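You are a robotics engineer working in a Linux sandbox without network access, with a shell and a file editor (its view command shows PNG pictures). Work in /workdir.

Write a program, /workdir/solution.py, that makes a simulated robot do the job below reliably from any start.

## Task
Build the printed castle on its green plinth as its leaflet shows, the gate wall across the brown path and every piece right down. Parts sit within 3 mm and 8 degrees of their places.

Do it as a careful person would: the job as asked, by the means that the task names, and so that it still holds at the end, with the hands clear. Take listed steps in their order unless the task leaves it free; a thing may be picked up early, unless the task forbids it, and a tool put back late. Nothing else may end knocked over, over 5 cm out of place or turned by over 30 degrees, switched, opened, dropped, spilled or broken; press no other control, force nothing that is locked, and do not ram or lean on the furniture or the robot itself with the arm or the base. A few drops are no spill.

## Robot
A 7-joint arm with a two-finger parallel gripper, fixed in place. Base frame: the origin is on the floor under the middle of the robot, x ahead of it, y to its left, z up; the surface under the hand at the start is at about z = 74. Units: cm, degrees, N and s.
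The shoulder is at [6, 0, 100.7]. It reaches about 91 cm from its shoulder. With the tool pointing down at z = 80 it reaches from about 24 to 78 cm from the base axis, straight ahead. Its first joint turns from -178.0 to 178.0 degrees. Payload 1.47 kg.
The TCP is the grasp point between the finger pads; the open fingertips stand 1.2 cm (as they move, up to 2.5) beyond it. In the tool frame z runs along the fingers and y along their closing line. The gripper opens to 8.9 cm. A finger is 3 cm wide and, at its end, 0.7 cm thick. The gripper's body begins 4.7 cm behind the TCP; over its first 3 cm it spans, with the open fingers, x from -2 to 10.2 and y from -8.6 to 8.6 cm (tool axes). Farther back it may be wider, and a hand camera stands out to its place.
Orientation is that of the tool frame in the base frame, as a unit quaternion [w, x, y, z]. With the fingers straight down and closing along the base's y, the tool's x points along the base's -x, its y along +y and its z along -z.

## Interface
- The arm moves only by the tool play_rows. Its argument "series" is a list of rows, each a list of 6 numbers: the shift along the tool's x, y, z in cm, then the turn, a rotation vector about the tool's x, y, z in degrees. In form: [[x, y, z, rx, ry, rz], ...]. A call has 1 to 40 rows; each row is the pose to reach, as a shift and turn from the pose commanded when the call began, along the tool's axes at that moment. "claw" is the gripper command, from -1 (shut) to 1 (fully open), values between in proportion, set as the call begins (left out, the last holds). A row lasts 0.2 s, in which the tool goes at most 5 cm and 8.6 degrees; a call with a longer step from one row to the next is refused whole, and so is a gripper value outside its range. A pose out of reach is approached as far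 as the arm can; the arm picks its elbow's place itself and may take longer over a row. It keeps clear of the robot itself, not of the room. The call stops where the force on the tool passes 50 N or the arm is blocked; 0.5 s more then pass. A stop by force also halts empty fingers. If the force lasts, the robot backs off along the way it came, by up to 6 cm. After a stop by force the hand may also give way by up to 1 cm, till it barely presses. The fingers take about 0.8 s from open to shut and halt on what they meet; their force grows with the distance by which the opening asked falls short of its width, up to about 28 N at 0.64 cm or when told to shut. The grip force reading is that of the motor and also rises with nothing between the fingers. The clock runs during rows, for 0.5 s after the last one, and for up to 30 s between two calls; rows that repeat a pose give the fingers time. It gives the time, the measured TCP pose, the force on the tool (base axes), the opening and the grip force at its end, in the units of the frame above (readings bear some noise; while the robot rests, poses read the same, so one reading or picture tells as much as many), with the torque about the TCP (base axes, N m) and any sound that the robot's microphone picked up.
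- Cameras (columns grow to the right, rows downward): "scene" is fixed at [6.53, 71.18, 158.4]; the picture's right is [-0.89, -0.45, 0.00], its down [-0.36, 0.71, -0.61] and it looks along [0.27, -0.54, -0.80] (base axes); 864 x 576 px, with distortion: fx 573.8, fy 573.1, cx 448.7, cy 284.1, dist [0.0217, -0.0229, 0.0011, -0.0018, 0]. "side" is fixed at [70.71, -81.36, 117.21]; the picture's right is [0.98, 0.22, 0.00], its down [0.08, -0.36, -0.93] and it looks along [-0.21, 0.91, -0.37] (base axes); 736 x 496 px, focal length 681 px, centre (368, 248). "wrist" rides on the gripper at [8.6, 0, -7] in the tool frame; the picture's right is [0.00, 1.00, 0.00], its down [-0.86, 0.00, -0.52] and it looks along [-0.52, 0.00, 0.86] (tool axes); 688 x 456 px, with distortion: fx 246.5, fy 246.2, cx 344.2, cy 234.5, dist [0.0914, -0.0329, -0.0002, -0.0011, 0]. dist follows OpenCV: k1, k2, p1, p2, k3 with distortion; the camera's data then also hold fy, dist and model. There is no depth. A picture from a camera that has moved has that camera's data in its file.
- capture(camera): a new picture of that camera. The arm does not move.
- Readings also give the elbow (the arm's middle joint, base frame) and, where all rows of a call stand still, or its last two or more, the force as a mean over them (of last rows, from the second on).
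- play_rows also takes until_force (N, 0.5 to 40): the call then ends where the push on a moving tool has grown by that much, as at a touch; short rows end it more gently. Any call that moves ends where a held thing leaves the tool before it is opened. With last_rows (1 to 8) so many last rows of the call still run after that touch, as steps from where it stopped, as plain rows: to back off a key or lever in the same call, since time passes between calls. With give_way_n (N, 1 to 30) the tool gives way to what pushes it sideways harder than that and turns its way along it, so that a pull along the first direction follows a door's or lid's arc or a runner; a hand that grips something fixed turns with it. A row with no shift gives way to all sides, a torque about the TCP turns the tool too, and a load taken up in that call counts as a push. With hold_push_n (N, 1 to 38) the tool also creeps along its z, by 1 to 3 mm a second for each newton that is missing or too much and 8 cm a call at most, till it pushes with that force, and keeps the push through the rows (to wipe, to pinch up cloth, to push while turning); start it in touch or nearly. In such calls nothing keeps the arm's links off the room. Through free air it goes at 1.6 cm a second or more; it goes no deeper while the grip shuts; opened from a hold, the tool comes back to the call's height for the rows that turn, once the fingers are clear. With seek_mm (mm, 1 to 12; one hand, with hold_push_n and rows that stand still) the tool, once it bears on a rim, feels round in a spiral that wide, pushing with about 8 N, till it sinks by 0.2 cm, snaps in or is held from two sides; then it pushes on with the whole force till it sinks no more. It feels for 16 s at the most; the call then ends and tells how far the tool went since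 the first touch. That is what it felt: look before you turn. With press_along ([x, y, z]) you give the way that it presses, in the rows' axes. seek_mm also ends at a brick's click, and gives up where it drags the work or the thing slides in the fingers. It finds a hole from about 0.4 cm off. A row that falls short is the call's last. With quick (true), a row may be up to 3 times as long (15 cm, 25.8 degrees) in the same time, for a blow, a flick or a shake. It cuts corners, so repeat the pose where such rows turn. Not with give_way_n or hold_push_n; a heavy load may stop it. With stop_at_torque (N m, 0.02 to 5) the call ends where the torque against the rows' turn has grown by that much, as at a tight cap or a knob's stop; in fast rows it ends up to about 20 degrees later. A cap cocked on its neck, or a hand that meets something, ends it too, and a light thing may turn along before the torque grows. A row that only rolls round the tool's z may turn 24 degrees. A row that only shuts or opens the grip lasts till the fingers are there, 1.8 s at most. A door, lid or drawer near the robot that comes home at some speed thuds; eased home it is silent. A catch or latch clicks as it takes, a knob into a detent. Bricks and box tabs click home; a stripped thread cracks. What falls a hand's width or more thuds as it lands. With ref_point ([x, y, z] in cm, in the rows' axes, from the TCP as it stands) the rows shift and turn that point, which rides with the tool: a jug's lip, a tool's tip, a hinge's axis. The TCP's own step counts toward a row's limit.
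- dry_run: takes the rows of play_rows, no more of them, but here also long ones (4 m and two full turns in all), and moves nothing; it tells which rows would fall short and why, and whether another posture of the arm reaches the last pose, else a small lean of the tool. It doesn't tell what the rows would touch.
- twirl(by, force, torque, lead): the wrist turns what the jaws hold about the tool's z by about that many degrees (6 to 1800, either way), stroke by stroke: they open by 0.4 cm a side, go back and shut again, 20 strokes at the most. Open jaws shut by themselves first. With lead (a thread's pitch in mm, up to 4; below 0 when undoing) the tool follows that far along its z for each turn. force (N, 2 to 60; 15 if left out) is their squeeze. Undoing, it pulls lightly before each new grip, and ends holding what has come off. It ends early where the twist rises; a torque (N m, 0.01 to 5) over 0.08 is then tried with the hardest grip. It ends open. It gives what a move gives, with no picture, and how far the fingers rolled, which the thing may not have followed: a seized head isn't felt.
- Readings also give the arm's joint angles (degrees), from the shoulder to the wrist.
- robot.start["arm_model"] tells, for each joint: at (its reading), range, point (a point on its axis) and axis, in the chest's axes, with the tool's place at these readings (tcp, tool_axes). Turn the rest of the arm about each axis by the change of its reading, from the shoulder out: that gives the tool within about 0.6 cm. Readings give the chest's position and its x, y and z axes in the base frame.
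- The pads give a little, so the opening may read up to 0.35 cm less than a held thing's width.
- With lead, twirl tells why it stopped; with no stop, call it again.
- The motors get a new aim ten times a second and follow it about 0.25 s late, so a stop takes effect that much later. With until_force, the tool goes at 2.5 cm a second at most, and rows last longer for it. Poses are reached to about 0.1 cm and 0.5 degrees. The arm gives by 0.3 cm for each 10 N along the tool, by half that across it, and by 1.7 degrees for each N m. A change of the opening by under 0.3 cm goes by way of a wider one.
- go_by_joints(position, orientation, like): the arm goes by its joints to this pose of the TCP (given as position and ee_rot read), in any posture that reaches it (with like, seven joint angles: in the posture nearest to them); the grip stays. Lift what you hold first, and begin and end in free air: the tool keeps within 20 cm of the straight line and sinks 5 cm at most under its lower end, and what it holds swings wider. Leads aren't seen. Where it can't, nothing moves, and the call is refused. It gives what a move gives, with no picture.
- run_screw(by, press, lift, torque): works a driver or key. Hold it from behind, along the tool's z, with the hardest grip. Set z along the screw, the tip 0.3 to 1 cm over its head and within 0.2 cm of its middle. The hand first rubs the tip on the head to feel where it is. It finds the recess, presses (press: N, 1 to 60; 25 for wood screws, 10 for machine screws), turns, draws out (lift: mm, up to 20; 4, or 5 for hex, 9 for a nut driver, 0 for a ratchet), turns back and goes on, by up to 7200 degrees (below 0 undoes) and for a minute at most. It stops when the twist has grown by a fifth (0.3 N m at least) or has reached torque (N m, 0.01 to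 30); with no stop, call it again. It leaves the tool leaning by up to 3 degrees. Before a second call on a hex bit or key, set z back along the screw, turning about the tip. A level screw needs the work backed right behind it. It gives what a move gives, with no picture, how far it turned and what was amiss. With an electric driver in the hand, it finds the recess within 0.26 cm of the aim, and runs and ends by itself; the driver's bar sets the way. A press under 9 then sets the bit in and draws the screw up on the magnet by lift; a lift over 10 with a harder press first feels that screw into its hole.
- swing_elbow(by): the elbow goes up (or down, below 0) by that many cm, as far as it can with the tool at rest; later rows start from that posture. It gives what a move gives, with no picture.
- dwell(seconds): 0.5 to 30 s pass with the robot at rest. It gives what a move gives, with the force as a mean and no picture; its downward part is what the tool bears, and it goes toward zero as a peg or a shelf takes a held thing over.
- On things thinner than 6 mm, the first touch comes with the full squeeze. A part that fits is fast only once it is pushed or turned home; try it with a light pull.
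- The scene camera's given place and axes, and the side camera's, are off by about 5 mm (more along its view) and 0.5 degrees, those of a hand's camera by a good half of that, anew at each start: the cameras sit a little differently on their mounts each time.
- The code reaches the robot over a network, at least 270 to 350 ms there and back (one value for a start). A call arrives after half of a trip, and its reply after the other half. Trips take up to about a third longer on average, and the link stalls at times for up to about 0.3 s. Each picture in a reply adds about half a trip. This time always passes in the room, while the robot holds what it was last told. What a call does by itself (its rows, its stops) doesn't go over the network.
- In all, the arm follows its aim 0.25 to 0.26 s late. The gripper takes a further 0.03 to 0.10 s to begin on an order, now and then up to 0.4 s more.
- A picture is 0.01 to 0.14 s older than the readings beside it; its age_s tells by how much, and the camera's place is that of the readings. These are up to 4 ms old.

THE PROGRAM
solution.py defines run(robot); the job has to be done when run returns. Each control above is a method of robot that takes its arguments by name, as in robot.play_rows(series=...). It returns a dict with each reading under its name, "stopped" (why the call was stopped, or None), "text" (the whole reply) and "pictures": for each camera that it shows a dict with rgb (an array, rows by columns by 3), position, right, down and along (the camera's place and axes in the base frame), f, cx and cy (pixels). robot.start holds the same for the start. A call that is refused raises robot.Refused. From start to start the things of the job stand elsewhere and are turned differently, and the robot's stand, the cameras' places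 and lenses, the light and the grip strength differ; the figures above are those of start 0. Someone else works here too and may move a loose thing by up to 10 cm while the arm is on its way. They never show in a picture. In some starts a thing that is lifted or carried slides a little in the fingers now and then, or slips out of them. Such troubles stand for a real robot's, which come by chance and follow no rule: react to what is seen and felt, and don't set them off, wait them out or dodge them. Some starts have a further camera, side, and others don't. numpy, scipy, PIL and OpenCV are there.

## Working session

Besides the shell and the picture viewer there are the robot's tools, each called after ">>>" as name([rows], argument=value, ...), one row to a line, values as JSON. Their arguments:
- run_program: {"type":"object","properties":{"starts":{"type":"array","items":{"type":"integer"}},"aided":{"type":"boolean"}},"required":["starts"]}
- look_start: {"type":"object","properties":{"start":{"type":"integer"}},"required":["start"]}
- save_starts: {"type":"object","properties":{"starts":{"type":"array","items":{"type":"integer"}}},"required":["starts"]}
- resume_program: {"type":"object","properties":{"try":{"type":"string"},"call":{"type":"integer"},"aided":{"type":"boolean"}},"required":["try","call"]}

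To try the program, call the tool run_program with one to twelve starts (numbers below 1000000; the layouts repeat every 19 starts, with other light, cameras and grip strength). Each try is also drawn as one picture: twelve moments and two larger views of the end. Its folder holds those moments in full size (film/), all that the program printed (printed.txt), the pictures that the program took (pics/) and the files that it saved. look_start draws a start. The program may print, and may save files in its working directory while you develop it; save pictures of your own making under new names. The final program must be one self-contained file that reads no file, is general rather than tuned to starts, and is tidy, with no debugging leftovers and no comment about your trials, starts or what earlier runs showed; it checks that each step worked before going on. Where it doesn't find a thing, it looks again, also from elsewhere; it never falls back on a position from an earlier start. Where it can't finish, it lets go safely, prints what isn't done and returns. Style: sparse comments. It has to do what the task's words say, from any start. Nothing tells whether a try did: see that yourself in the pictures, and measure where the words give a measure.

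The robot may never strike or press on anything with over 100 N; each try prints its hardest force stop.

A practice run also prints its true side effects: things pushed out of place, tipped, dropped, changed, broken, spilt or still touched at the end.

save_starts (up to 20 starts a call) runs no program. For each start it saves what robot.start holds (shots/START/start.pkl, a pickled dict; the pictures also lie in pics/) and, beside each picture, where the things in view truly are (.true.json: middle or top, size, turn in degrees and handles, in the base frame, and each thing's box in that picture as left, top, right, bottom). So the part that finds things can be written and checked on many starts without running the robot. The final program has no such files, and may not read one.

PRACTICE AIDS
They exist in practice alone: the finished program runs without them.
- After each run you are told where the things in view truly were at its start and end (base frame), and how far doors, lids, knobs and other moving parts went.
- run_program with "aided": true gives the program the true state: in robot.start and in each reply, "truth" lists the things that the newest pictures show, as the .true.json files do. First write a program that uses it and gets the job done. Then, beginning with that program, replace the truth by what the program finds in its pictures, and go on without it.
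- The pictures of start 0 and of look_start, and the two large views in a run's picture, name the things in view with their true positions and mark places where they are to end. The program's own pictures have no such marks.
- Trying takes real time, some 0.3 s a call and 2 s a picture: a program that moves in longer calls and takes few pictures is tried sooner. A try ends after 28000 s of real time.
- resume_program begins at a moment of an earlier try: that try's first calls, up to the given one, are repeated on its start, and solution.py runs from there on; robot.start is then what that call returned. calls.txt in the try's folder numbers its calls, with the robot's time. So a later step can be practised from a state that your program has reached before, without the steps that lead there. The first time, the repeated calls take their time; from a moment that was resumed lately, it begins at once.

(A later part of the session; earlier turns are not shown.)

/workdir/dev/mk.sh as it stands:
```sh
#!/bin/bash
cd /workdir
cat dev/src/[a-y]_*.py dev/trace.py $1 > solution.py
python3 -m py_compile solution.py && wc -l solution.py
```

```bash
cd /workdir && grep -E "NOTE|TROUBLE|STEP|gripped|found" runs/036_start415/trace.txt | cut -c1-220 | head -60; cat dev/sum.sh
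```

```text
 522 NOTE move keep <93.81 14.22 74.00 yaw 61.4 tilt 0.0> 0 7.58 [1.41 50.00] [70.00 50.00] <59.20 -9.80 74.00 yaw 160.0 tilt 0.0>
 538 gripped 0.48 [0.21, 0.34, 0.26] [0.04, 0.03, 1.66]
 565 STEP keep 3.61 <59.20 -9.80 74.00 yaw 160.0 tilt 0.0> [180.00 0.00] 7.40
 572 TROUBLE the keep wasn't where it had been
 598 found keep <59.76 -9.32 74.00 yaw 46.4 tilt 0.0> 0.00
 598 STEP keep 3.71 <59.76 -9.32 74.00 yaw 46.4 tilt 0.0> [0.00 0.00] 7.40
 614 gripped 0.85 [0.05, 0.02, -0.02] [0.01, 0.18, 0.5]
 647 STEP battlement 4.83 <30.35 20.84 74.00 yaw 28.3 tilt 0.0> [11.25 0.00] 7.60
 663 gripped 0.78 [0.04, 0.02, -0.02] [-0.06, 0.17, 0.19]
 695 STEP battlement 5.45 <47.13 43.25 74.00 yaw 38.9 tilt 0.0> [33.75 0.00] 7.60
 712 gripped 0.75 [0.01, 0.02, -0.02] [-0.12, 0.11, -0.35]
 718 TROUBLE slip battlement <52.31 31.86 87.41 yaw 7.8 tilt 0.0>
 743 found battlement <61.01 37.18 76.30 yaw 79.4 tilt 180.0> 0.00
 745 NOTE move battlement <61.01 37.18 76.30 yaw 79.4 tilt 180.0> 0 9.92 [169.38 -42.00] [100.00 62.00] <58.69 -6.00 76.46 yaw 10.0 tilt 76.0>
 768 gripped 0.69 [0.05, 0.01, -0.07] [0.09, -0.03, 0.34]
 816 found battlement <59.10 -7.57 74.00 yaw 12.5 tilt 0.0> 0.00
 817 STEP battlement 5.21 <59.10 -7.57 74.00 yaw 12.5 tilt 0.0> [-11.25 0.00] 7.60
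 832 gripped 0.75 [0.04, 0.02, -0.02] [0.03, 0.19, -0.15]
 862 STEP battlement 6.41 <33.49 46.48 74.00 yaw 26.2 tilt 0.0> [33.75 0.00] 7.60
 875 gripped 0.75 [0.03, 0.02, -0.02] [-0.15, 0.15, 0.01]
 900 STEP battlement 7.35 <12.93 32.43 74.00 yaw 38.5 tilt 0.0> [56.25 0.00] 7.60
 914 gripped 0.77 [0.0, 0.02, -0.02] [-0.22, 0.05, 0.5]
 945 STEP turret 7.29 <41.35 50.65 74.00 yaw 67.4 tilt 0.0> [-11.25 0.00] 5.80
 963 gripped 0.91 [0.01, 0.02, -0.01] [0.15, -0.03, 0.0]
 988 STEP turret 7.52 <23.03 39.52 74.00 yaw 55.7 tilt 0.0> [11.25 0.00] 5.80
1005 gripped 0.81 [-0.0, 0.02, -0.01] [0.14, -0.05, -0.0]
1032 STEP turret 8.44 <21.31 48.01 74.00 yaw 41.0 tilt 0.0> [56.25 0.00] 5.80
1049 gripped 0.89 [0.02, 0.02, -0.01] [0.16, 0.04, -0.0]
1078 STEP turret 8.49 <39.40 60.22 74.00 yaw 88.5 tilt 0.0> [-33.75 0.00] 5.80
1094 gripped 0.86 [0.0, 0.02, -0.01] [0.14, -0.03, -0.0]
1124 STEP storey 8.71 <84.03 -2.40 74.00 yaw 69.0 tilt 0.0> [270.00 20.00] 6.80
1137 gripped 0.76 [-0.02, 0.03, -0.0] [0.05, 0.04, 0.36]
1180 STEP roof 12.35 <81.24 -12.82 74.00 yaw 58.9 tilt 0.0> [270.00 20.00] 7.40
1196 gripped 0.72 [0.04, 0.01, 0.01] [-0.06, 0.01, -0.32]
1200 TROUBLE slip roof <81.38 -12.77 84.73 yaw 58.8 tilt 0.5>
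1208 found roof <80.97 -11.50 73.96 yaw 51.9 tilt 7.0> 0.00
1209 NOTE move roof <80.97 -11.50 73.96 yaw 51.9 tilt 7.0> 0 0.96 [-38.08 13.90] [0.00 13.41] <58.88 -9.80 74.34 yaw 90.0 tilt 7.5>
1227 gripped 0.46 [0.03, -0.01, 0.01] [-0.17, -0.2, -0.07]
1278 STEP roof 6.32 <59.20 -9.80 74.00 yaw 90.0 tilt 0.0> [270.00 0.00] 7.40
1293 gripped 0.60 [-0.0, 0.01, -0.0] [0.08, 0.14, -0.09]
1297 TROUBLE slip roof <59.41 -7.33 88.67 yaw 92.4 tilt 0.7>
1323 found roof <56.73 -10.57 76.79 yaw 142.4 tilt 121.7> 0.00
1324 NOTE move roof <56.73 -10.57 76.79 yaw 142.4 tilt 121.7> 0 3.89 [142.41 -41.78] [60.00 49.94] <58.59 -10.85 75.30 yaw 60.0 tilt 30.0>
1343 gripped 0.75 [0.02, 0.03, -0.07] [-0.21, -0.12, -0.15]
1386 STEP roof 6.35 <59.20 -9.80 74.00 yaw 60.0 tilt 0.0> [270.00 0.00] 7.40
1401 gripped 0.68 [0.05, 0.01, -0.02] [0.02, -0.15, 0.09]
1430 STEP flag 9.71 <76.42 -17.45 74.00 yaw -64.5 tilt 0.0> [0.00 10.00] 3.70
1446 gripped 0.84 [-0.0, 0.02, -0.0] [-0.04, -0.02, 0.5]
#!/bin/bash
# usage: sum.sh run [starts...] -> notable events per start
r=$1; shift
for d in $(if [ $# -gt 0 ]; then for s in "$@"; do echo /workdir/runs/${r}_start$s; done; else ls -d /workdir/runs/${r}_start*; fi); do echo "== $(basename $d)"; awk '/ dump /{t=$3} / dump /{if(n++)on=1} on&&/TROUBLE|SLID|NOTE| found /&&!/dev drop/{$1=t; print}' $d/trace.txt | sed 's/\(\.[0-9]\)[0-9]/\1/g; s/TROUBLE /!/; s/NOTE //' | cut -c1-${W:-140} | awk '{k=$0; sub(/^ *[0-9]+ /,"",k); if(k!=p) print; p=k}'; done
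```

View /workdir/runs/036_start415/film.png

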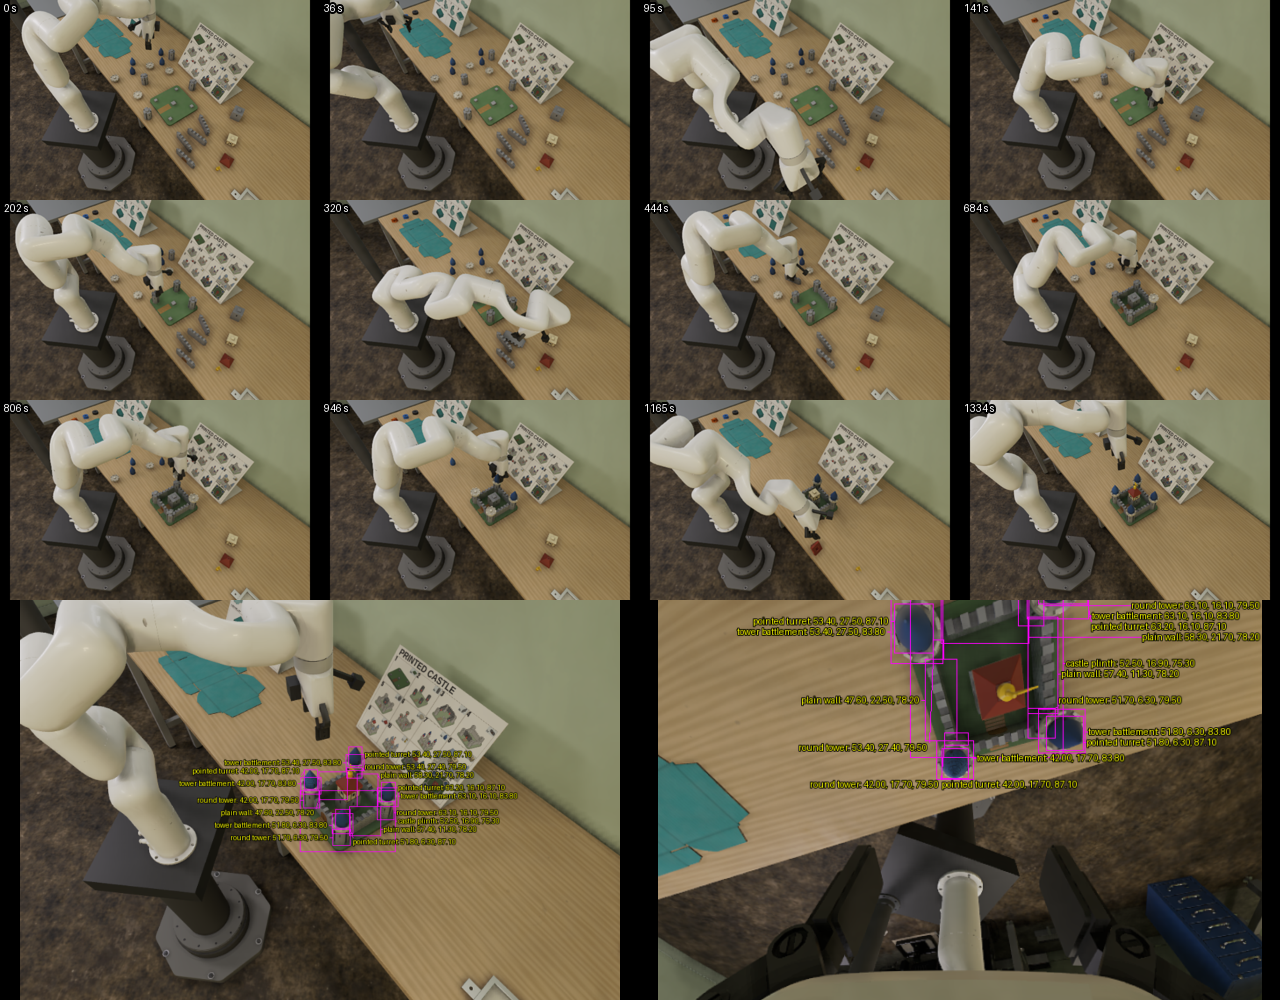

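```bash
cd /workdir && dev/mk.sh && python3 dev/final.py
```

```text
2175 solution.py
unused function run
2097 lines; long: []
```

>>> run_program(starts=[416,1055,1042,1068,1034,1060,1052,1077,1040,440,441,442])

```text
start 416: the program ran to its end; ended at 839 s after 446 calls; force stops 0; side effects: none; picture: runs/037_start416/film.png
truly, at the start (base frame, cm): castle plinth middle [56.2, 15.2, 75.3], turned -45.0 degrees; round tower middle [37.8, 21.3, 77.9], turned 173.0 degrees; tower battlement middle [17.0, 32.8, 75.2], turned -47.0 degrees; pointed turret middle [33.9, 28.8, 77.0], turned 11.0 degrees; round tower middle [39.2, 40.5, 77.9], turned 74.0 degrees; tower battlement middle [20.4, 42.3, 75.2], turned -179.0 degrees; pointed turret middle [22.9, 26.3, 77.0], turned -44.0 degrees; round tower middle [32.6, 14.2, 77.9], turned -80.0 degrees; tower battlement middle [27.9, 33.9, 75.2], turned -134.0 degrees; pointed turret middle [49.0, 54.9, 77.0], turned -109.0 degrees; round tower middle [72.5, 22.4, 77.9], turned 43.0 degrees; tower battlement middle [48.7, 33.4, 75.2], turned -165.0 degrees; pointed turret middle [34.4, 56.1, 77.0], turned 179.0 degrees; plain wall middle [66.3, -10.6, 76.6], turned -163.0 degrees; plain wall middle [72.8, 2.3, 76.6], turned -34.0 degrees; plain wall middle [78.6, 14.3, 76.6], turned -29.0 degrees
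truly, at the end (base frame, cm): castle plinth middle [56.2, 15.2, 75.3], turned -45.0 degrees; round tower middle [56.3, 25.8, 79.5], turned -135.0 degrees; tower battlement middle [45.7, 15.2, 83.8], turned -134.0 degrees; pointed turret middle [67.0, 15.3, 87.1], turned -43.0 degrees; round tower middle [56.3, 4.6, 79.5], turned 135.0 degrees; tower battlement middle [56.3, 4.6, 83.8], turned 135.0 degrees; pointed turret middle [56.3, 25.8, 87.1], turned -45.0 degrees; round tower middle [45.7, 15.2, 79.5], turned -44.0 degrees; tower battlement middle [56.3, 25.8, 83.8], turned 134.0 degrees; pointed turret middle [45.7, 15.2, 87.1], turned -135.0 degrees; round tower middle [66.9, 15.2, 79.5], turned -45.0 degrees; tower battlement middle [66.9, 15.2, 83.8], turned -135.0 degrees; pointed turret middle [56.3, 4.7, 87.1], turned 134.0 degrees; plain wall middle [51.0, 20.6, 78.2], turned -135.0 degrees; plain wall middle [61.7, 20.5, 78.2], turned -45.0 degrees; plain wall middle [61.6, 10.0, 78.2], turned 45.0 degrees
The castle stands.

start 1055: the program ran to its end; ended at 826 s after 453 calls; force stops 0; side effects: none; picture: runs/037_start1055/film.png
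truly, at the start (base frame, cm): castle plinth middle [49.1, 29.3, 75.3], turned -45.0 degrees; round tower middle [35.5, 21.1, 77.9], turned 178.0 degrees; tower battlement middle [35.2, 56.1, 75.2], turned 20.0 degrees; pointed turret middle [48.7, 55.7, 77.0], turned -79.0 degrees; round tower middle [21.2, 36.7, 77.9], turned -94.0 degrees; tower battlement middle [28.9, 32.2, 75.2], turned 179.0 degrees; pointed turret middle [15.2, 41.3, 77.0], turned 166.0 degrees; round tower middle [64.2, 39.5, 77.9], turned -64.0 degrees; tower battlement middle [26.1, 62.2, 75.2], turned -47.0 degrees; pointed turret middle [55.3, 48.3, 77.0], turned -139.0 degrees; round tower middle [29.2, 46.7, 77.9], turned 4.0 degrees; tower battlement middle [46.3, 70.2, 75.2], turned -55.0 degrees; pointed turret middle [22.4, 56.0, 77.0], turned 122.0 degrees; plain wall middle [60.2, 10.5, 76.6], turned -34.0 degrees; plain wall middle [65.9, 15.1, 76.6], turned -20.0 degrees; plain wall middle [71.2, 20.2, 76.6], turned -55.0 degrees
truly, at the end (base frame, cm): castle plinth middle [49.1, 29.4, 75.3], turned -45.0 degrees; round tower middle [59.8, 29.4, 79.5], turned -135.0 degrees; tower battlement middle [49.2, 40.0, 83.8], turned 0.0 degrees; pointed turret middle [49.3, 40.0, 87.1], turned -137.0 degrees; round tower middle [49.2, 18.8, 79.5], turned -45.0 degrees; tower battlement middle [59.8, 29.4, 83.8], turned -180.0 degrees; pointed turret middle [38.6, 29.4, 87.1], turned 135.0 degrees; round tower middle [49.2, 40.0, 79.5], turned -45.0 degrees; tower battlement middle [38.6, 29.4, 83.8], turned -90.0 degrees; pointed turret middle [59.9, 29.4, 87.1], turned -135.0 degrees; round tower middle [38.6, 29.4, 79.5], turned 45.0 degrees; tower battlement middle [49.2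, 18.8, 83.8], turned -89.0 degrees; pointed turret middle [49.3, 18.8, 87.1], turned 45.0 degrees; plain wall middle [54.5, 34.6, 78.2], turned -45.0 degrees; plain wall middle [44.0, 34.7, 78.2], turned 45.0 degrees; plain wall middle [54.5, 24.1, 78.2], turned 45.0 degrees
The castle stands.

start 1042: the program ran to its end; ended at 866 s after 453 calls; force stops 0; side effects: none; picture: runs/037_start1042/film.png
truly, at the start (base frame, cm): castle plinth middle [52.5, 16.9, 75.3], turned -50.0 degrees; round tower middle [39.0, 7.1, 77.9], turned -5.0 degrees; tower battlement middle [30.5, 20.8, 75.2], turned -62.0 degrees; pointed turret middle [21.4, 48.0, 77.0], turned 41.0 degrees; round tower middle [47.5, 56.4, 77.9], turned 133.0 degrees; tower battlement middle [13.1, 32.4, 75.2], turned -52.0 degrees; pointed turret middle [39.5, 60.2, 77.0], turned -91.0 degrees; round tower middle [32.8, 31.8, 77.9], turned 20.0 degrees; tower battlement middle [33.6, 46.4, 75.2], turned 161.0 degrees; pointed turret middle [41.5, 50.6, 77.0], turned 66.0 degrees; round tower middle [62.9, 30.8, 77.9], turned 111.0 degrees; tower battlement middle [47.3, 43.3, 75.2], turned 84.0 degrees; pointed turret middle [23.1, 39.5, 77.0], turned 54.0 degrees; plain wall middle [59.9, -6.4, 76.6], turned -48.0 degrees; plain wall middle [66.3, -2.9, 76.6], turned -35.0 degrees; plain wall middle [70.0, 4.5, 76.6], turned 114.0 degrees
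truly, at the end (base frame, cm): castle plinth middle [52.5, 16.9, 75.3], turned -50.0 degrees; round tower middle [63.1, 16.0, 79.5], turned 41.0 degrees; tower battlement middle [63.2, 16.1, 83.8], turned -95.0 degrees; pointed turret middle [42.0, 17.8, 87.1], turned -49.0 degrees; round tower middle [51.7, 6.3, 79.5], turned 131.0 degrees; tower battlement middle [51.8, 6.3, 83.8], turned -140.0 degrees; pointed turret middle [51.8, 6.4, 87.1], turned -140.0 degrees; round tower middle [42.0, 17.7, 79.5], turned 41.0 degrees; tower battlement middle [42.0, 17.7, 83.8], turned 131.0 degrees; pointed turret middle [63.2, 16.1, 87.1], turned 40.0 degrees; round tower middle [53.4, 27.4, 79.5], turned 130.0 degrees; tower battlement middle [53.4, 27.4, 83.8], turned 41.0 degrees; pointed turret middle [53.4, 27.5, 87.1], turned 41.0 degrees; plain wall middle [57.5, 11.2, 78.2], turned 40.0 degrees; plain wall middle [47.8, 22.6, 78.2], turned 40.0 degrees; plain wall middle [58.3, 21.7, 78.2], turned 131.0 degrees
The castle stands.

start 1068: the program ran to its end; ended at 940 s after 496 calls; force stops 0; side effects: none; picture: runs/037_start1068/film.png
truly, at the start (base frame, cm): castle plinth middle [59.8, 25.8, 75.3], turned -45.0 degrees; round tower middle [46.5, 37.6, 77.9], turned -18.0 degrees; tower battlement middle [36.9, 29.6, 75.2], turned -72.0 degrees; pointed turret middle [41.1, 21.2, 77.0], turned 158.0 degrees; round tower middle [29.6, 35.8, 77.9], turned 160.0 degrees; tower battlement middle [67.8, 43.2, 75.2], turned 112.0 degrees; pointed turret middle [34.8, 53.2, 77.0], turned 158.0 degrees; round tower middle [53.2, 64.2, 77.9], turned 150.0 degrees; tower battlement middle [41.0, 44.0, 75.2], turned -55.0 degrees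; pointed turret middle [24.7, 42.0, 77.0], turned -95.0 degrees; round tower middle [57.0, 46.1, 77.9], turned 168.0 degrees; tower battlement middle [51.4, 53.7, 75.2], turned -142.0 degrees; pointed turret middle [24.3, 57.0, 77.0], turned -40.0 degrees; plain wall middle [70.2, 6.5, 76.6], turned 135.0 degrees; plain wall middle [73.5, 11.0, 76.6], turned -50.0 degrees; plain wall middle [88.9, 17.7, 76.6], turned -59.0 degrees
truly, at the end (base frame, cm): castle plinth middle [59.8, 25.8, 75.3], turned -45.0 degrees; round tower middle [70.4, 25.8, 79.5], turned 45.0 degrees; tower battlement middle [70.4, 25.9, 83.8], turned -90.0 degrees; pointed turret middle [70.4, 25.9, 87.1], turned -136.0 degrees; round tower middle [49.2, 25.8, 79.5], turned 135.0 degrees; tower battlement middle [59.8, 15.3, 83.8], turned 45.0 degrees; pointed turret middle [59.9, 36.4, 87.1], turned 135.0 degrees; round tower middle [59.8, 15.2, 79.5], turned 135.0 degrees; tower battlement middle [59.8, 36.4, 83.8], turned -90.0 degrees; pointed turret middle [49.3, 25.8, 87.1], turned -135.0 degrees; round tower middle [59.8, 36.4, 79.5], turned -135.0 degrees; tower battlement middle [49.2, 25.8, 83.8], turned 179.0 degrees; pointed turret middle [59.9, 15.3, 87.1], turned -135.0 degrees; plain wall middle [54.5, 31.2, 78.2], turned -135.0 degrees; plain wall middle [65.1, 31.2, 78.2], turned -45.0 degrees; plain wall middle [65.1, 20.6, 78.2], turned 45.0 degrees
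Setback: the turret wasn't where it had been.
The castle stands.

start 1034: the program ran to its end; ended at 881 s after 460 calls; force stops 0; side effects: none; picture: runs/037_start1034/film.png
truly, at the start (base frame, cm): castle plinth middle [41.1, 34.5, 75.3], turned -39.0 degrees; round tower middle [16.5, 38.2, 77.9], turned 118.0 degrees; tower battlement middle [11.8, 44.3, 75.2], turned -45.0 degrees; pointed turret middle [1.5, 47.3, 77.0], turned 161.0 degrees; round tower middle [34.4, 71.8, 77.9], turned -103.0 degrees; tower battlement middle [9.2, 52.4, 75.2], turned 150.0 degrees; pointed turret middle [6.6, 62.3, 77.0], turned -69.0 degrees; round tower middle [17.9, 68.8, 77.9], turned -124.0 degrees; tower battlement middle [24.2, 43.6, 75.2], turned -32.0 degrees; pointed turret middle [29.4, 23.4, 77.0], turned -86.0 degrees; round tower middle [31.6, 50.4, 77.9], turned 69.0 degrees; tower battlement middle [26.8, 56.1, 75.2], turned -51.0 degrees; pointed turret middle [17.6, 59.5, 77.0], turned -158.0 degrees; plain wall middle [56.9, 20.9, 76.6], turned -37.0 degrees; plain wall middle [61.2, 5.6, 76.6], turned -121.0 degrees; plain wall middle [61.4, 25.4, 76.6], turned 155.0 degrees
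truly, at the end (base frame, cm): castle plinth middle [41.1, 34.5, 75.3], turned -39.0 degrees; round tower middle [40.0, 45.1, 79.5], turned 141.0 degrees; tower battlement middle [30.6, 33.5, 83.8], turned -84.0 degrees; pointed turret middle [30.6, 33.5, 87.1], turned 141.0 degrees; round tower middle [42.2, 24.0, 79.5], turned -129.0 degrees; tower battlement middle [42.3, 24.0, 83.8], turned -128.0 degrees; pointed turret middle [42.3, 24.0, 87.1], turned -130.0 degrees; round tower middle [30.6, 33.4, 79.5], turned -129.0 degrees; tower battlement middle [51.7, 35.7, 83.8], turned -84.0 degrees; pointed turret middle [51.7, 35.7, 87.1], turned -128.0 degrees; round tower middle [51.6, 35.7, 79.5], turned 51.0 degrees; tower battlement middle [40.1, 45.1, 83.8], turned -84.0 degrees; pointed turret middle [40.1, 45.0, 87.1], turned 141.0 degrees; plain wall middle [45.9, 40.3, 78.2], turned -39.0 degrees; plain wall middle [47.0, 29.9, 78.2], turned -129.0 degrees; plain wall middle [35.4, 39.3, 78.2], turned -129.0 degrees
The battlement has slipped out of the fingers.
The castle stands.

start 1060: the program ran to its end; ended at 802 s after 444 calls; force stops 0; side effects: none; picture: runs/037_start1060/film.png
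truly, at the start (base frame, cm): castle plinth middle [54.9, 22.9, 75.3], turned -46.0 degrees; round tower middle [30.8, 21.3, 77.9], turned -90.0 degrees; tower battlement middle [22.5, 40.2, 75.2], turned 68.0 degrees; pointed turret middle [38.1, 52.6, 77.0], turned -109.0 degrees; round tower middle [44.4, 33.7, 77.9], turned 130.0 degrees; tower battlement middle [50.8, 41.5, 75.2], turned -21.0 degrees; pointed turret middle [33.6, 33.9, 77.0], turned 86.0 degrees; round tower middle [22.1, 28.9, 77.9], turned 119.0 degrees; tower battlement middle [53.0, 57.2, 75.2], turned -98.0 degrees; pointed turret middle [17.8, 51.2, 77.0], turned -29.0 degrees; round tower middle [38.4, 13.6, 77.9], turned -98.0 degrees; tower battlement middle [43.9, 47.5, 75.2], turned -22.0 degrees; pointed turret middle [41.4, 58.9, 77.0], turned 27.0 degrees; plain wall middle [62.5, -0.8, 76.6], turned -46.0 degrees; plain wall middle [73.0, 11.3, 76.6], turned 142.0 degrees; plain wall middle [65.8, 4.2, 76.6], turned 155.0 degrees
truly, at the end (base frame, cm): castle plinth middle [54.9, 22.9, 75.3], turned -46.0 degrees; round tower middle [44.3, 23.0, 79.5], turned -136.0 degrees; tower battlement middle [44.4, 23.1, 83.8], turned 44.0 degrees; pointed turret middle [55.1, 33.5, 87.1], turned -136.0 degrees; round tower middle [65.5, 22.7, 79.5], turned 134.0 degrees; tower battlement middle [65.5, 22.7, 83.8], turned -91.0 degrees; pointed turret middle [65.4, 22.6, 87.1], turned -47.0 degrees; round tower middle [54.8, 12.3, 79.5], turned 134.0 degrees; tower battlement middle [54.8, 12.3, 83.8], turned -91.0 degrees; pointed turret middle [54.8, 12.3, 87.1], turned -135.0 degrees; round tower middle [55.1, 33.5, 79.5], turned -46.0 degrees; tower battlement middle [55.1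, 33.5, 83.8], turned -91.0 degrees; pointed turret middle [44.4, 23.1, 87.1], turned 44.0 degrees; plain wall middle [60.2, 17.5, 78.2], turned 44.0 degrees; plain wall middle [60.3, 28.0, 78.2], turned 134.0 degrees; plain wall middle [49.8, 28.3, 78.2], turned -136.0 degrees
The castle stands.

start 1052: the program ran to its end; ended at 910 s after 484 calls; force stops 0; side effects: none; picture: runs/037_start1052/film.png
truly, at the start (base frame, cm): castle plinth middle [56.2, 29.3, 75.3], turned -45.0 degrees; round tower middle [37.3, 53.9, 77.9], turned 33.0 degrees; tower battlement middle [29.6, 37.4, 75.2], turned 53.0 degrees; pointed turret middle [34.6, 43.7, 77.0], turned -2.0 degrees; round tower middle [17.9, 50.2, 77.9], turned -171.0 degrees; tower battlement middle [28.4, 66.6, 75.2], turned -95.0 degrees; pointed turret middle [38.8, 24.1, 77.0], turned 112.0 degrees; round tower middle [48.9, 49.0, 77.9], turned 28.0 degrees; tower battlement middle [41.8, 38.3, 75.2], turned -92.0 degrees; pointed turret middle [26.3, 54.1, 77.0], turned 8.0 degrees; round tower middle [39.9, 75.0, 77.9], turned 42.0 degrees; tower battlement middle [54.9, 62.5, 75.2], turned -152.0 degrees; pointed turret middle [41.6, 59.9, 77.0], turned 2.0 degrees; plain wall middle [64.9, 10.4, 76.6], turned -40.0 degrees; plain wall middle [69.4, 11.4, 76.6], turned -41.0 degrees; plain wall middle [77.8, 25.6, 76.6], turned 174.0 degrees
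truly, at the end (base frame, cm): castle plinth middle [56.2, 29.3, 75.3], turned -45.0 degrees; round tower middle [56.3, 40.0, 79.5], turned 45.0 degrees; tower battlement middle [56.3, 40.0, 83.8], turned 45.0 degrees; pointed turret middle [66.9, 29.4, 87.1], turned -46.0 degrees; round tower middle [45.7, 29.4, 79.5], turned -135.0 degrees; tower battlement middle [45.7, 29.4, 83.8], turned -135.0 degrees; pointed turret middle [56.3, 40.0, 87.1], turned 44.0 degrees; round tower middle [66.8, 29.4, 79.5], turned 45.0 degrees; tower battlement middle [66.9, 29.4, 83.8], turned 180.0 degrees; pointed turret middle [56.3, 18.8, 87.1], turned -46.0 degrees; round tower middle [56.3, 18.7, 79.5], turned 45.0 degrees; tower battlement middle [56.3, 18.8, 83.8], turned 180.0 degrees; pointed turret middle [45.7, 29.4, 87.1], turned -44.0 degrees; plain wall middle [51.0, 34.7, 78.2], turned 45.0 degrees; plain wall middle [61.6, 24.1, 78.2], turned 45.0 degrees; plain wall middle [61.6, 34.6, 78.2], turned 135.0 degrees
Setback: the tower wasn't where it had been.
The keep has slipped out of the fingers.
The castle stands.

start 1077: the program ran to its end; ended at 811 s after 450 calls; force stops 0; side effects: none; picture: runs/037_start1077/film.png
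truly, at the start (base frame, cm): castle plinth middle [40.3, 35.3, 75.3], turned -42.0 degrees; round tower middle [32.8, 12.4, 77.9], turned -144.0 degrees; tower battlement middle [23.6, 27.9, 75.2], turned 18.0 degrees; pointed turret middle [10.0, 66.0, 77.0], turned 178.0 degrees; round tower middle [27.6, 46.9, 77.9], turned -112.0 degrees; tower battlement middle [36.5, 57.3, 75.2], turned -87.0 degrees; pointed turret middle [19.6, 36.3, 77.0], turned 67.0 degrees; round tower middle [31.3, 70.1, 77.9], turned -57.0 degrees; tower battlement middle [17.4, 55.3, 75.2], turned -66.0 degrees; pointed turret middle [9.6, 40.9, 77.0], turned -40.0 degrees; round tower middle [24.4, 72.7, 77.9], turned -124.0 degrees; tower battlement middle [4.8, 46.2, 75.2], turned -110.0 degrees; pointed turret middle [27.9, 62.5, 77.0], turned -49.0 degrees; plain wall middle [45.9, 13.8, 76.6], turned -45.0 degrees; plain wall middle [53.5, 22.7, 76.6], turned 73.0 degrees; plain wall middle [64.6, 23.2, 76.6], turned 63.0 degrees
truly, at the end (base frame, cm): castle plinth middle [40.3, 35.3, 75.3], turned -42.0 degrees; round tower middle [39.7, 45.9, 79.5], turned -132.0 degrees; tower battlement middle [50.9, 36.0, 83.8], turned 49.0 degrees; pointed turret middle [29.8, 34.8, 87.1], turned 138.0 degrees; round tower middle [50.9, 36.0, 79.5], turned -132.0 degrees; tower battlement middle [39.7, 45.9, 83.8], turned -132.0 degrees; pointed turret middle [51.0, 36.0, 87.1], turned 48.0 degrees; round tower middle [29.7, 34.7, 79.5], turned -131.0 degrees; tower battlement middle [29.8, 34.7, 83.8], turned -87.0 degrees; pointed turret middle [39.8, 45.9, 87.1], turned -43.0 degrees; round tower middle [40.9, 24.7, 79.5], turned -132.0 degrees; tower battlement middle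 [41.0, 24.8, 83.8], turned -176.0 degrees; pointed turret middle [41.0, 24.8, 87.1], turned -43.0 degrees; plain wall middle [34.8, 40.4, 78.2], turned 48.0 degrees; plain wall middle [45.4, 40.9, 78.2], turned -42.0 degrees; plain wall middle [46.0, 30.4, 78.2], turned 48.0 degrees
Setback: the turret wasn't where it had been.
The castle stands.

start 1040: the program ran to its end; ended at 815 s after 442 calls; force stops 0; side effects: none; picture: runs/037_start1040/film.png
truly, at the start (base frame, cm): castle plinth middle [42.8, 28.5, 75.3], turned 135.0 degrees; round tower middle [23.8, 33.3, 77.9], turned 24.0 degrees; tower battlement middle [14.7, 46.3, 75.2], turned -144.0 degrees; pointed turret middle [26.7, 46.4, 77.0], turned 33.0 degrees; round tower middle [35.1, 43.4, 77.9], turned 7.0 degrees; tower battlement middle [13.8, 64.2, 75.2], turned -75.0 degrees; pointed turret middle [25.7, 68.2, 77.0], turned 86.0 degrees; round tower middle [45.9, 47.7, 77.9], turned 166.0 degrees; tower battlement middle [32.0, 54.8, 75.2], turned -61.0 degrees; pointed turret middle [20.8, 56.1, 77.0], turned -91.0 degrees; round tower middle [44.9, 56.7, 77.9], turned -42.0 degrees; tower battlement middle [37.6, 62.2, 75.2], turned 43.0 degrees; pointed turret middle [63.1, 38.3, 77.0], turned -119.0 degrees; plain wall middle [55.7, 8.8, 76.6], turned -34.0 degrees; plain wall middle [59.2, 17.9, 76.6], turned -171.0 degrees; plain wall middle [75.8, 19.8, 76.6], turned 32.0 degrees
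truly, at the end (base frame, cm): castle plinth middle [42.8, 28.5, 75.3], turned 135.0 degrees; round tower middle [53.4, 28.6, 79.5], turned 45.0 degrees; tower battlement middle [42.9, 17.9, 83.8], turned -179.0 degrees; pointed turret middle [42.9, 18.0, 87.1], turned -43.0 degrees; round tower middle [32.2, 28.4, 79.5], turned 45.0 degrees; tower battlement middle [42.8, 39.1, 83.8], turned -89.0 degrees; pointed turret middle [42.8, 39.2, 87.1], turned 44.0 degrees; round tower middle [42.9, 17.9, 79.5], turned -135.0 degrees; tower battlement middle [32.3, 28.5, 83.8], turned -90.0 degrees; pointed turret middle [53.5, 28.6, 87.1], turned -135.0 degrees; round tower middle [42.8, 39.1, 79.5], turned -45.0 degrees; tower battlement middle [53.5, 28.6, 83.8], turned 0.0 degrees; pointed turret middle [32.3, 28.5, 87.1], turned -45.0 degrees; plain wall middle [48.2, 23.3, 78.2], turned 46.0 degrees; plain wall middle [37.6, 23.2, 78.2], turned 135.0 degrees; plain wall middle [37.6, 33.8, 78.2], turned 45.0 degrees
Setback: the fingers didn't get hold of the tower.
The castle stands.

start 440: the program ran to its end; ended at 875 s after 464 calls; force stops 0; side effects: none; picture: runs/037_start440/film.png
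truly, at the start (base frame, cm): castle plinth middle [40.0, 5.2, 75.3], turned -93.0 degrees; round tower middle [23.1, -0.4, 77.9], turned 149.0 degrees; tower battlement middle [28.8, 23.6, 75.2], turned -103.0 degrees; pointed turret middle [23.7, 16.3, 77.0], turned 153.0 degrees; round tower middle [35.1, 52.9, 77.9], turned -46.0 degrees; tower battlement middle [62.1, 35.7, 75.2], turned -112.0 degrees; pointed turret middle [23.4, 50.3, 77.0], turned -129.0 degrees; round tower middle [48.9, 37.5, 77.9], turned -59.0 degrees; tower battlement middle [31.4, 42.4, 75.2], turned 75.0 degrees; pointed turret middle [59.3, 43.8, 77.0], turned -172.0 degrees; round tower middle [42.2, 22.2, 77.9], turned 100.0 degrees; tower battlement middle [44.1, 45.9, 75.2], turned -134.0 degrees; pointed turret middle [33.6, 31.2, 77.0], turned 21.0 degrees; plain wall middle [33.4, -16.6, 76.6], turned -70.0 degrees; plain wall middle [40.4, -14.4, 76.6], turned -83.0 degrees; plain wall middle [55.0, -16.4, 76.6], turned -132.0 degrees
truly, at the end (base frame, cm): castle plinth middle [40.0, 5.2, 75.3], turned -93.0 degrees; round tower middle [32.9, 13.0, 79.5], turned 178.0 degrees; tower battlement middle [47.2, -2.6, 83.8], turned 177.0 degrees; pointed turret middle [47.9, 12.3, 87.1], turned 87.0 degrees; round tower middle [32.2, -1.9, 79.5], turned -93.0 degrees; tower battlement middle [32.9, 13.1, 83.8], turned -137.0 degrees; pointed turret middle [32.2, -1.9, 87.1], turned 178.0 degrees; round tower middle [47.9, 12.3, 79.5], turned -93.0 degrees; tower battlement middle [47.9, 12.3, 83.8], turned 42.0 degrees; pointed turret middle [32.9, 13.1, 87.1], turned 178.0 degrees; round tower middle [47.1, -2.6, 79.5], turned 87.0 degrees; tower battlement middle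 [32.2, -1.9, 83.8], turned 177.0 degrees; pointed turret middle [47.2, -2.6, 87.1], turned -3.0 degrees; plain wall middle [47.5, 4.9, 78.2], turned 87.0 degrees; plain wall middle [39.7, -2.2, 78.2], turned -3.0 degrees; plain wall middle [40.4, 12.7, 78.2], turned 177.0 degrees
Setback: the tower wasn't where it had been.
Setback: the keep wasn't where it had been.
The castle stands.

start 441: the program ran to its end; ended at 2563 s after 1342 calls; force stops 0; side effects: castle roof on the floor; picture: runs/037_start441/film.png
truly, at the start (base frame, cm): castle plinth middle [59.8, 25.8, 75.3], turned -45.0 degrees; round tower middle [46.5, 37.6, 77.9], turned -18.0 degrees; tower battlement middle [36.9, 29.6, 75.2], turned -72.0 degrees; pointed turret middle [41.1, 21.2, 77.0], turned 158.0 degrees; round tower middle [29.6, 35.8, 77.9], turned 160.0 degrees; tower battlement middle [67.8, 43.2, 75.2], turned 112.0 degrees; pointed turret middle [34.8, 53.2, 77.0], turned 158.0 degrees; round tower middle [53.2, 64.2, 77.9], turned 150.0 degrees; tower battlement middle [41.0, 44.0, 75.2], turned -55.0 degrees; pointed turret middle [24.7, 42.0, 77.0], turned -95.0 degrees; round tower middle [57.0, 46.1, 77.9], turned 168.0 degrees; tower battlement middle [51.4, 53.7, 75.2], turned -142.0 degrees; pointed turret middle [24.3, 57.0, 77.0], turned -40.0 degrees; plain wall middle [70.2, 6.5, 76.6], turned 135.0 degrees; plain wall middle [73.5, 11.0, 76.6], turned -50.0 degrees; plain wall middle [88.9, 17.7, 76.6], turned -59.0 degrees
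truly, at the end (base frame, cm): castle plinth middle [59.8, 25.8, 75.3], turned -45.0 degrees; round tower middle [70.4, 25.9, 79.5], turned 45.0 degrees; tower battlement middle [70.4, 25.8, 83.8], turned -90.0 degrees; pointed turret middle [70.4, 25.8, 87.1], turned -135.0 degrees; round tower middle [49.1, 25.9, 79.5], turned 135.0 degrees; tower battlement middle [59.8, 15.3, 83.8], turned 0.0 degrees; pointed turret middle [59.8, 36.5, 87.1], turned 133.0 degrees; round tower middle [59.8, 15.3, 79.5], turned 135.0 degrees; tower battlement middle [59.8, 36.5, 83.8], turned -90.0 degrees; pointed turret middle [49.2, 25.9, 87.1], turned -135.0 degrees; round tower middle [59.8, 36.4, 79.5], turned -135.0 degrees; tower battlement middle [49.2, 25.9, 83.8], turned 180.0 degrees; pointed turret middle [18.1, -2.6, 6.0], turned -34.0 degrees; plain wall middle [54.5, 31.2, 78.2], turned -135.0 degrees; plain wall middle [65.1, 31.1, 78.2], turned -45.0 degrees; plain wall middle [65.1, 20.6, 78.2], turned 45.0 degrees
The battlement has slipped out of the fingers.
The turret has slipped out of the fingers.
The turret has slipped out of the fingers.
The turret has slipped out of the fingers.
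Setback: the turret isn't to be seen.
Setback: the turret isn't to be seen.
Setback: the turret isn't to be seen.
Setback: the turret isn't to be seen.
Setback: the turret isn't to be seen.
Not in place: turret, storey, roof, flag.

start 442: the program ran to its end; ended at 1243 s after 641 calls; force stops 0; side effects: none; picture: runs/037_start442/film.png
truly, at the start (base frame, cm): castle plinth middle [55.5, 1.0, 75.3], turned -90.0 degrees; round tower middle [45.6, 41.2, 77.9], turned -178.0 degrees; tower battlement middle [38.5, 26.9, 75.2], turned -91.0 degrees; pointed turret middle [39.0, 43.6, 77.0], turned 63.0 degrees; round tower middle [46.2, 21.6, 77.9], turned -96.0 degrees; tower battlement middle [59.4, 26.5, 75.2], turned -89.0 degrees; pointed turret middle [60.9, 19.0, 77.0], turned 69.0 degrees; round tower middle [64.0, 40.0, 77.9], turned 133.0 degrees; tower battlement middle [38.3, 16.0, 75.2], turned -168.0 degrees; pointed turret middle [54.4, 16.8, 77.0], turned 140.0 degrees; round tower middle [68.3, 19.1, 77.9], turned 172.0 degrees; tower battlement middle [80.5, 29.2, 75.2], turned 22.0 degrees; pointed turret middle [70.2, 29.9, 77.0], turned -67.0 degrees; plain wall middle [43.7, -28.3, 76.6], turned -4.0 degrees; plain wall middle [50.4, -14.3, 76.6], turned 26.0 degrees; plain wall middle [69.8, -16.8, 76.6], turned -114.0 degrees
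truly, at the end (base frame, cm): castle plinth middle [55.5, 1.0, 75.3], turned -90.0 degrees; round tower middle [48.0, -6.5, 79.5], turned 180.0 degrees; tower battlement middle [48.1, 8.6, 83.8], turned -135.0 degrees; pointed turret middle [48.1, -6.5, 87.1], turned 0.0 degrees; round tower middle [63.0, 8.5, 79.5], turned -90.0 degrees; tower battlement middle [63.1, 8.5, 83.8], turned -135.0 degrees; pointed turret middle [63.1, 8.5, 87.1], turned -2.0 degrees; round tower middle [48.0, 8.6, 79.5], turned 90.0 degrees; tower battlement middle [63.1, -6.4, 83.8], turned 180.0 degrees; pointed turret middle [63.1, -6.4, 87.1], turned 89.0 degrees; round tower middle [63.0, -6.4, 79.5], turned -180.0 degrees; tower battlement middle [48.1, -6.5, 83.8], turned 89.0 degrees; pointed turret middle [48.1, 8.6, 87.1], turned -90.0 degrees; plain wall middle [55.6, 8.6, 78.2], turned 0.0 degrees; plain wall middle [55.6, -6.4, 78.2], turned -180.0 degrees; plain wall middle [63.0, 1.1, 78.2], turned -90.0 degrees
The wall has slipped out of the fingers.
The battlement has slipped out of the fingers.
The battlement has slipped out of the fingers.
The battlement has slipped out of the fingers.
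The turret has slipped out of the fingers.
The turret has slipped out of the fingers.
The castle stands.
```

```bash
cd /workdir; dev/sum.sh 037 441 442 1040 1034 1052 | cut -c1-170 | head -90; cat /tmp/slips.py
```

```text
== 037_start441
0116 move battlement <67.8 43.2 74.0 yaw 19.9 tilt 0.0> 0 0.4 [31.1 10.0] [11.2 10.0] <17.9 50.4 74.0 yaw 0.0 tilt 0.0>
0314 held wall [0.4 0.6 0.6] [0.0, 0.0, -0.6] [-0.0, 0.0, -0.0] SLID
0350 move wall <89.0 17.7 74.0 yaw 121.0 tilt 0.0> 0 6.5 [-29.0 40.9] [20.0 40.0] <42.4 67.2 74.0 yaw -160.0 tilt 0.0>
0350 held wall [0.3 0.5 0.5] [-0.0, -0.0, -0.1] [-0.8, 1.7, 0.2] SLID
0584 !slip battlement <18.1 50.2 83.9 yaw 0.0 tilt 0.2>
0601 found battlement <17.4 49.5 74.0 yaw -51.0 tilt 0.0> 0.0
0669 held turret [0.3 0.9 0.7] [-0.0, 0.0, -0.4] [0.0, -0.0, 0.0] SLID
0766 !slip turret <24.7 56.6 84.2 yaw 51.6 tilt 0.2>
0784 found turret <40.7 63.4 76.6 yaw -118.4 tilt 114.9> 0.0
0807 move turret <40.7 63.4 76.6 yaw -118.4 tilt 114.9> 1 8.0 [61.6 14.1] [0.0 -10.7] <32.8 44.1 75.8 yaw 180.0 tilt 90.0>
0857 move turret <32.8 44.1 75.8 yaw 180.0 tilt 90.0> 0 2.0 [180.0 -34.0] [-20.0 48.0] <29.4 44.2 74.2 yaw -20.0 tilt 8.0>
0857 !slip turret <29.4 44.3 76.4 yaw -20.0 tilt 7.7>
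0884 found turret <21.3 47.9 75.8 yaw 166.3 tilt 90.0> 0.0
0904 move turret <21.3 47.9 75.8 yaw 166.3 tilt 90.0> 0 2.0 [166.2 -34.0] [0.0 48.0] <21.6 47.6 74.2 yaw 0.0 tilt 8.0>
0904 !slip turret <19.7 46.9 86.4 yaw 77.9 tilt 46.6>
0925 !the turret isn't to be seen
== 037_start442
0266 !slip wall <43.4 -28.4 84.1 yaw 176.7 tilt 0.4>
0282 found wall <44.0 -28.2 74.0 yaw 177.1 tilt 0.0> -0.0
0503 !slip battlement <44.4 17.7 87.2 yaw 20.8 tilt 0.4>
0522 found battlement <41.2 32.0 76.3 yaw -107.8 tilt 180.0> 0.0
0574 move battlement <41.2 32.0 76.3 yaw -107.8 tilt 180.0> 0 7.5 [162.2 62.0] [0.0 -42.0] <46.3 30.8 76.4 yaw 90.0 tilt 76.0>
0574 !slip battlement <41.1 32.0 87.6 yaw -114.0 tilt 179.7>
0607 found battlement <40.5 32.0 76.3 yaw 6.2 tilt 180.0> 0.0
0627 move battlement <40.5 32.0 76.3 yaw 6.2 tilt 180.0> 0 7.5 [156.1 62.0] [0.0 -42.0] <46.3 30.8 76.4 yaw -8.0 tilt 76.0>
0666 found battlement <47.7 31.2 74.0 yaw 11.8 tilt 0.0> 0.0
0723 move battlement <80.6 29.1 74.0 yaw 21.8 tilt 0.0> 0 1.2 [-11.9 30.0] [66.2 30.0] <46.6 29.4 74.0 yaw 100.0 tilt 0.0>
0723 !slip battlement <76.2 30.0 86.2 yaw 31.4 tilt 0.3>
0743 found battlement <77.6 28.6 74.0 yaw -79.0 tilt 0.0> 0.0
0830 doubt turret
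0891 !slip turret <68.5 26.6 85.9 yaw 23.9 tilt 0.4>
0910 found turret <70.5 29.8 74.0 yaw 27.1 tilt 0.0> 0.0
0968 !slip turret <45.3 34.9 85.3 yaw 49.3 tilt 0.2>
0987 found turret <41.0 41.5 74.0 yaw -32.1 tilt 0.0> 0.0
1007 doubt turret
1113 move roof <75.6 -39.3 74.0 yaw 15.5 tilt 0.0> 0 1.6 [15.5 40.0] [40.0 40.0] <51.5 -21.0 74.0 yaw 40.0 tilt 0.0>
== 037_start1040
0112 move flag <37.6 15.3 74.0 yaw -137.7 tilt 0.0> 0 0.0 [42.3 -0.0] [-80.0 0.0] <61.3 -3.5 74.0 yaw 100.0 tilt 0.0>
0144 !the fingers didn't get hold of the tower
0162 found tower <26.8 38.2 74.0 yaw -82.0 tilt 0.0> 0.0
0720 held roof [0.5 0.5 0.5] [0.0, 0.0, 0.1] [-0.2, 0.3, -0.1] SLID
== 037_start1034
0153 held tower [0.5 0.5 0.5] [0.0, 0.0, -0.4] [-0.0, -0.0, -0.0] SLID
0184 held tower [0.5 0.6 0.5] [-0.0, 0.0, -0.4] [0.0, -0.0, 0.0] SLID
0184 held tower [0.5 0.5 0.5] [0.0, -0.0, -0.5] [0.0, -0.0, -0.0] SLID
0369 move keep <80.9 38.7 74.0 yaw 92.4 tilt 0.0> 0 4.5 [62.3 50.0] [-80.0 50.0] <51.5 -0.7 74.0 yaw -80.0 tilt 0.0>
0532 !slip battlement <32.3 39.5 87.7 yaw -15.6 tilt 0.3>
0552 found battlement <30.4 47.7 74.0 yaw -41.2 tilt 0.0> 0.0
0775 held roof [0.5 0.5 0.5] [0.0, -0.0, -0.2] [0.0, -0.0, -0.2] SLID
0775 stuck roof [0 0]
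== 037_start1052
0107 !the tower wasn't where it had been
0117 found tower <44.4 54.1 74.0 yaw -60.6 tilt 0.0> 0.0
0138 held tower [0.4 0.5 0.5] [0.0, 0.0, -0.4] [-0.0, 0.0, 0.3] SLID
0230 move tower <39.8 74.9 74.0 yaw 43.6 tilt 0.0> 0 1.2 [43.5 30.0] [60.0 30.0] <13.0 52.5 74.0 yaw 60.0 tilt 0.0>
0318 held wall [0.4 0.5 0.5] [0.0, 0.0, -0.6] [-0.0, 0.0, 0.0] SLID
0408 move keep <90.8 8.3 74.0 yaw 96.0 tilt 0.0> 0 1.6 [5.9 40.0] [130.0 40.0] <12.3 52.5 74.0 yaw -140.0 tilt 0.0>
0408 !slip keep <55.7 47.9 88.6 yaw 157.5 tilt 0.3>
0431 found keep <59.6 45.5 76.6 yaw -120.5 tilt 90.0> 0.0
0451 move keep <59.6 45.5 76.6 yaw -120.5 tilt 90.0> 0 2.6 [149.5 -42.0] [20.0 48.0] <12.3 52.5 74.0 yaw 110.0 tilt 0.0>
0752 held turret [0.5 0.7 0.6] [0.0, -0.0, -0.2] [0.0, -0.0, 0.0] SLID
import glob,re,numpy as np,os
for f in sorted(glob.glob('/workdir/runs/*/trace.txt')):
    L=open(f).read().split('\n'); run=f.split('/')[-2]
    src=open(os.path.dirname(f)+'/solution.py').read()
    delib='DROP' in src
    for i,l in enumerate(L):
        m=re.search(r'TROUBLE slip (\w+) <(\S+) (\S+) (\S+)',l)
        if m:
            p=np.array(list(map(float,m.groups()[1:])))
            out='?'
            for k in L[i+1:]:
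                n=re.search(r'found '+m.group(1)+r' <(\S+) (\S+) (\S+) yaw \S+ tilt (\S+)>',k)
                if n:
                    q=np.array(list(map(float,n.groups()[:3]))); out='moved %.1f z %.1f tilt %s'%(np.linalg.norm((q-p)[:2]),q[2]-74,n.group(4)); break
                if 'STEP' in k: break
            prev=L[i-1]; r=re.search(r'play (\d+).*op=(\S+).*stop=(.{0,18})',prev)
            print(run,'D' if delib else ' ',m.group(1),'h %.1f'%(p[2]-74),out, r and r.groups())
```

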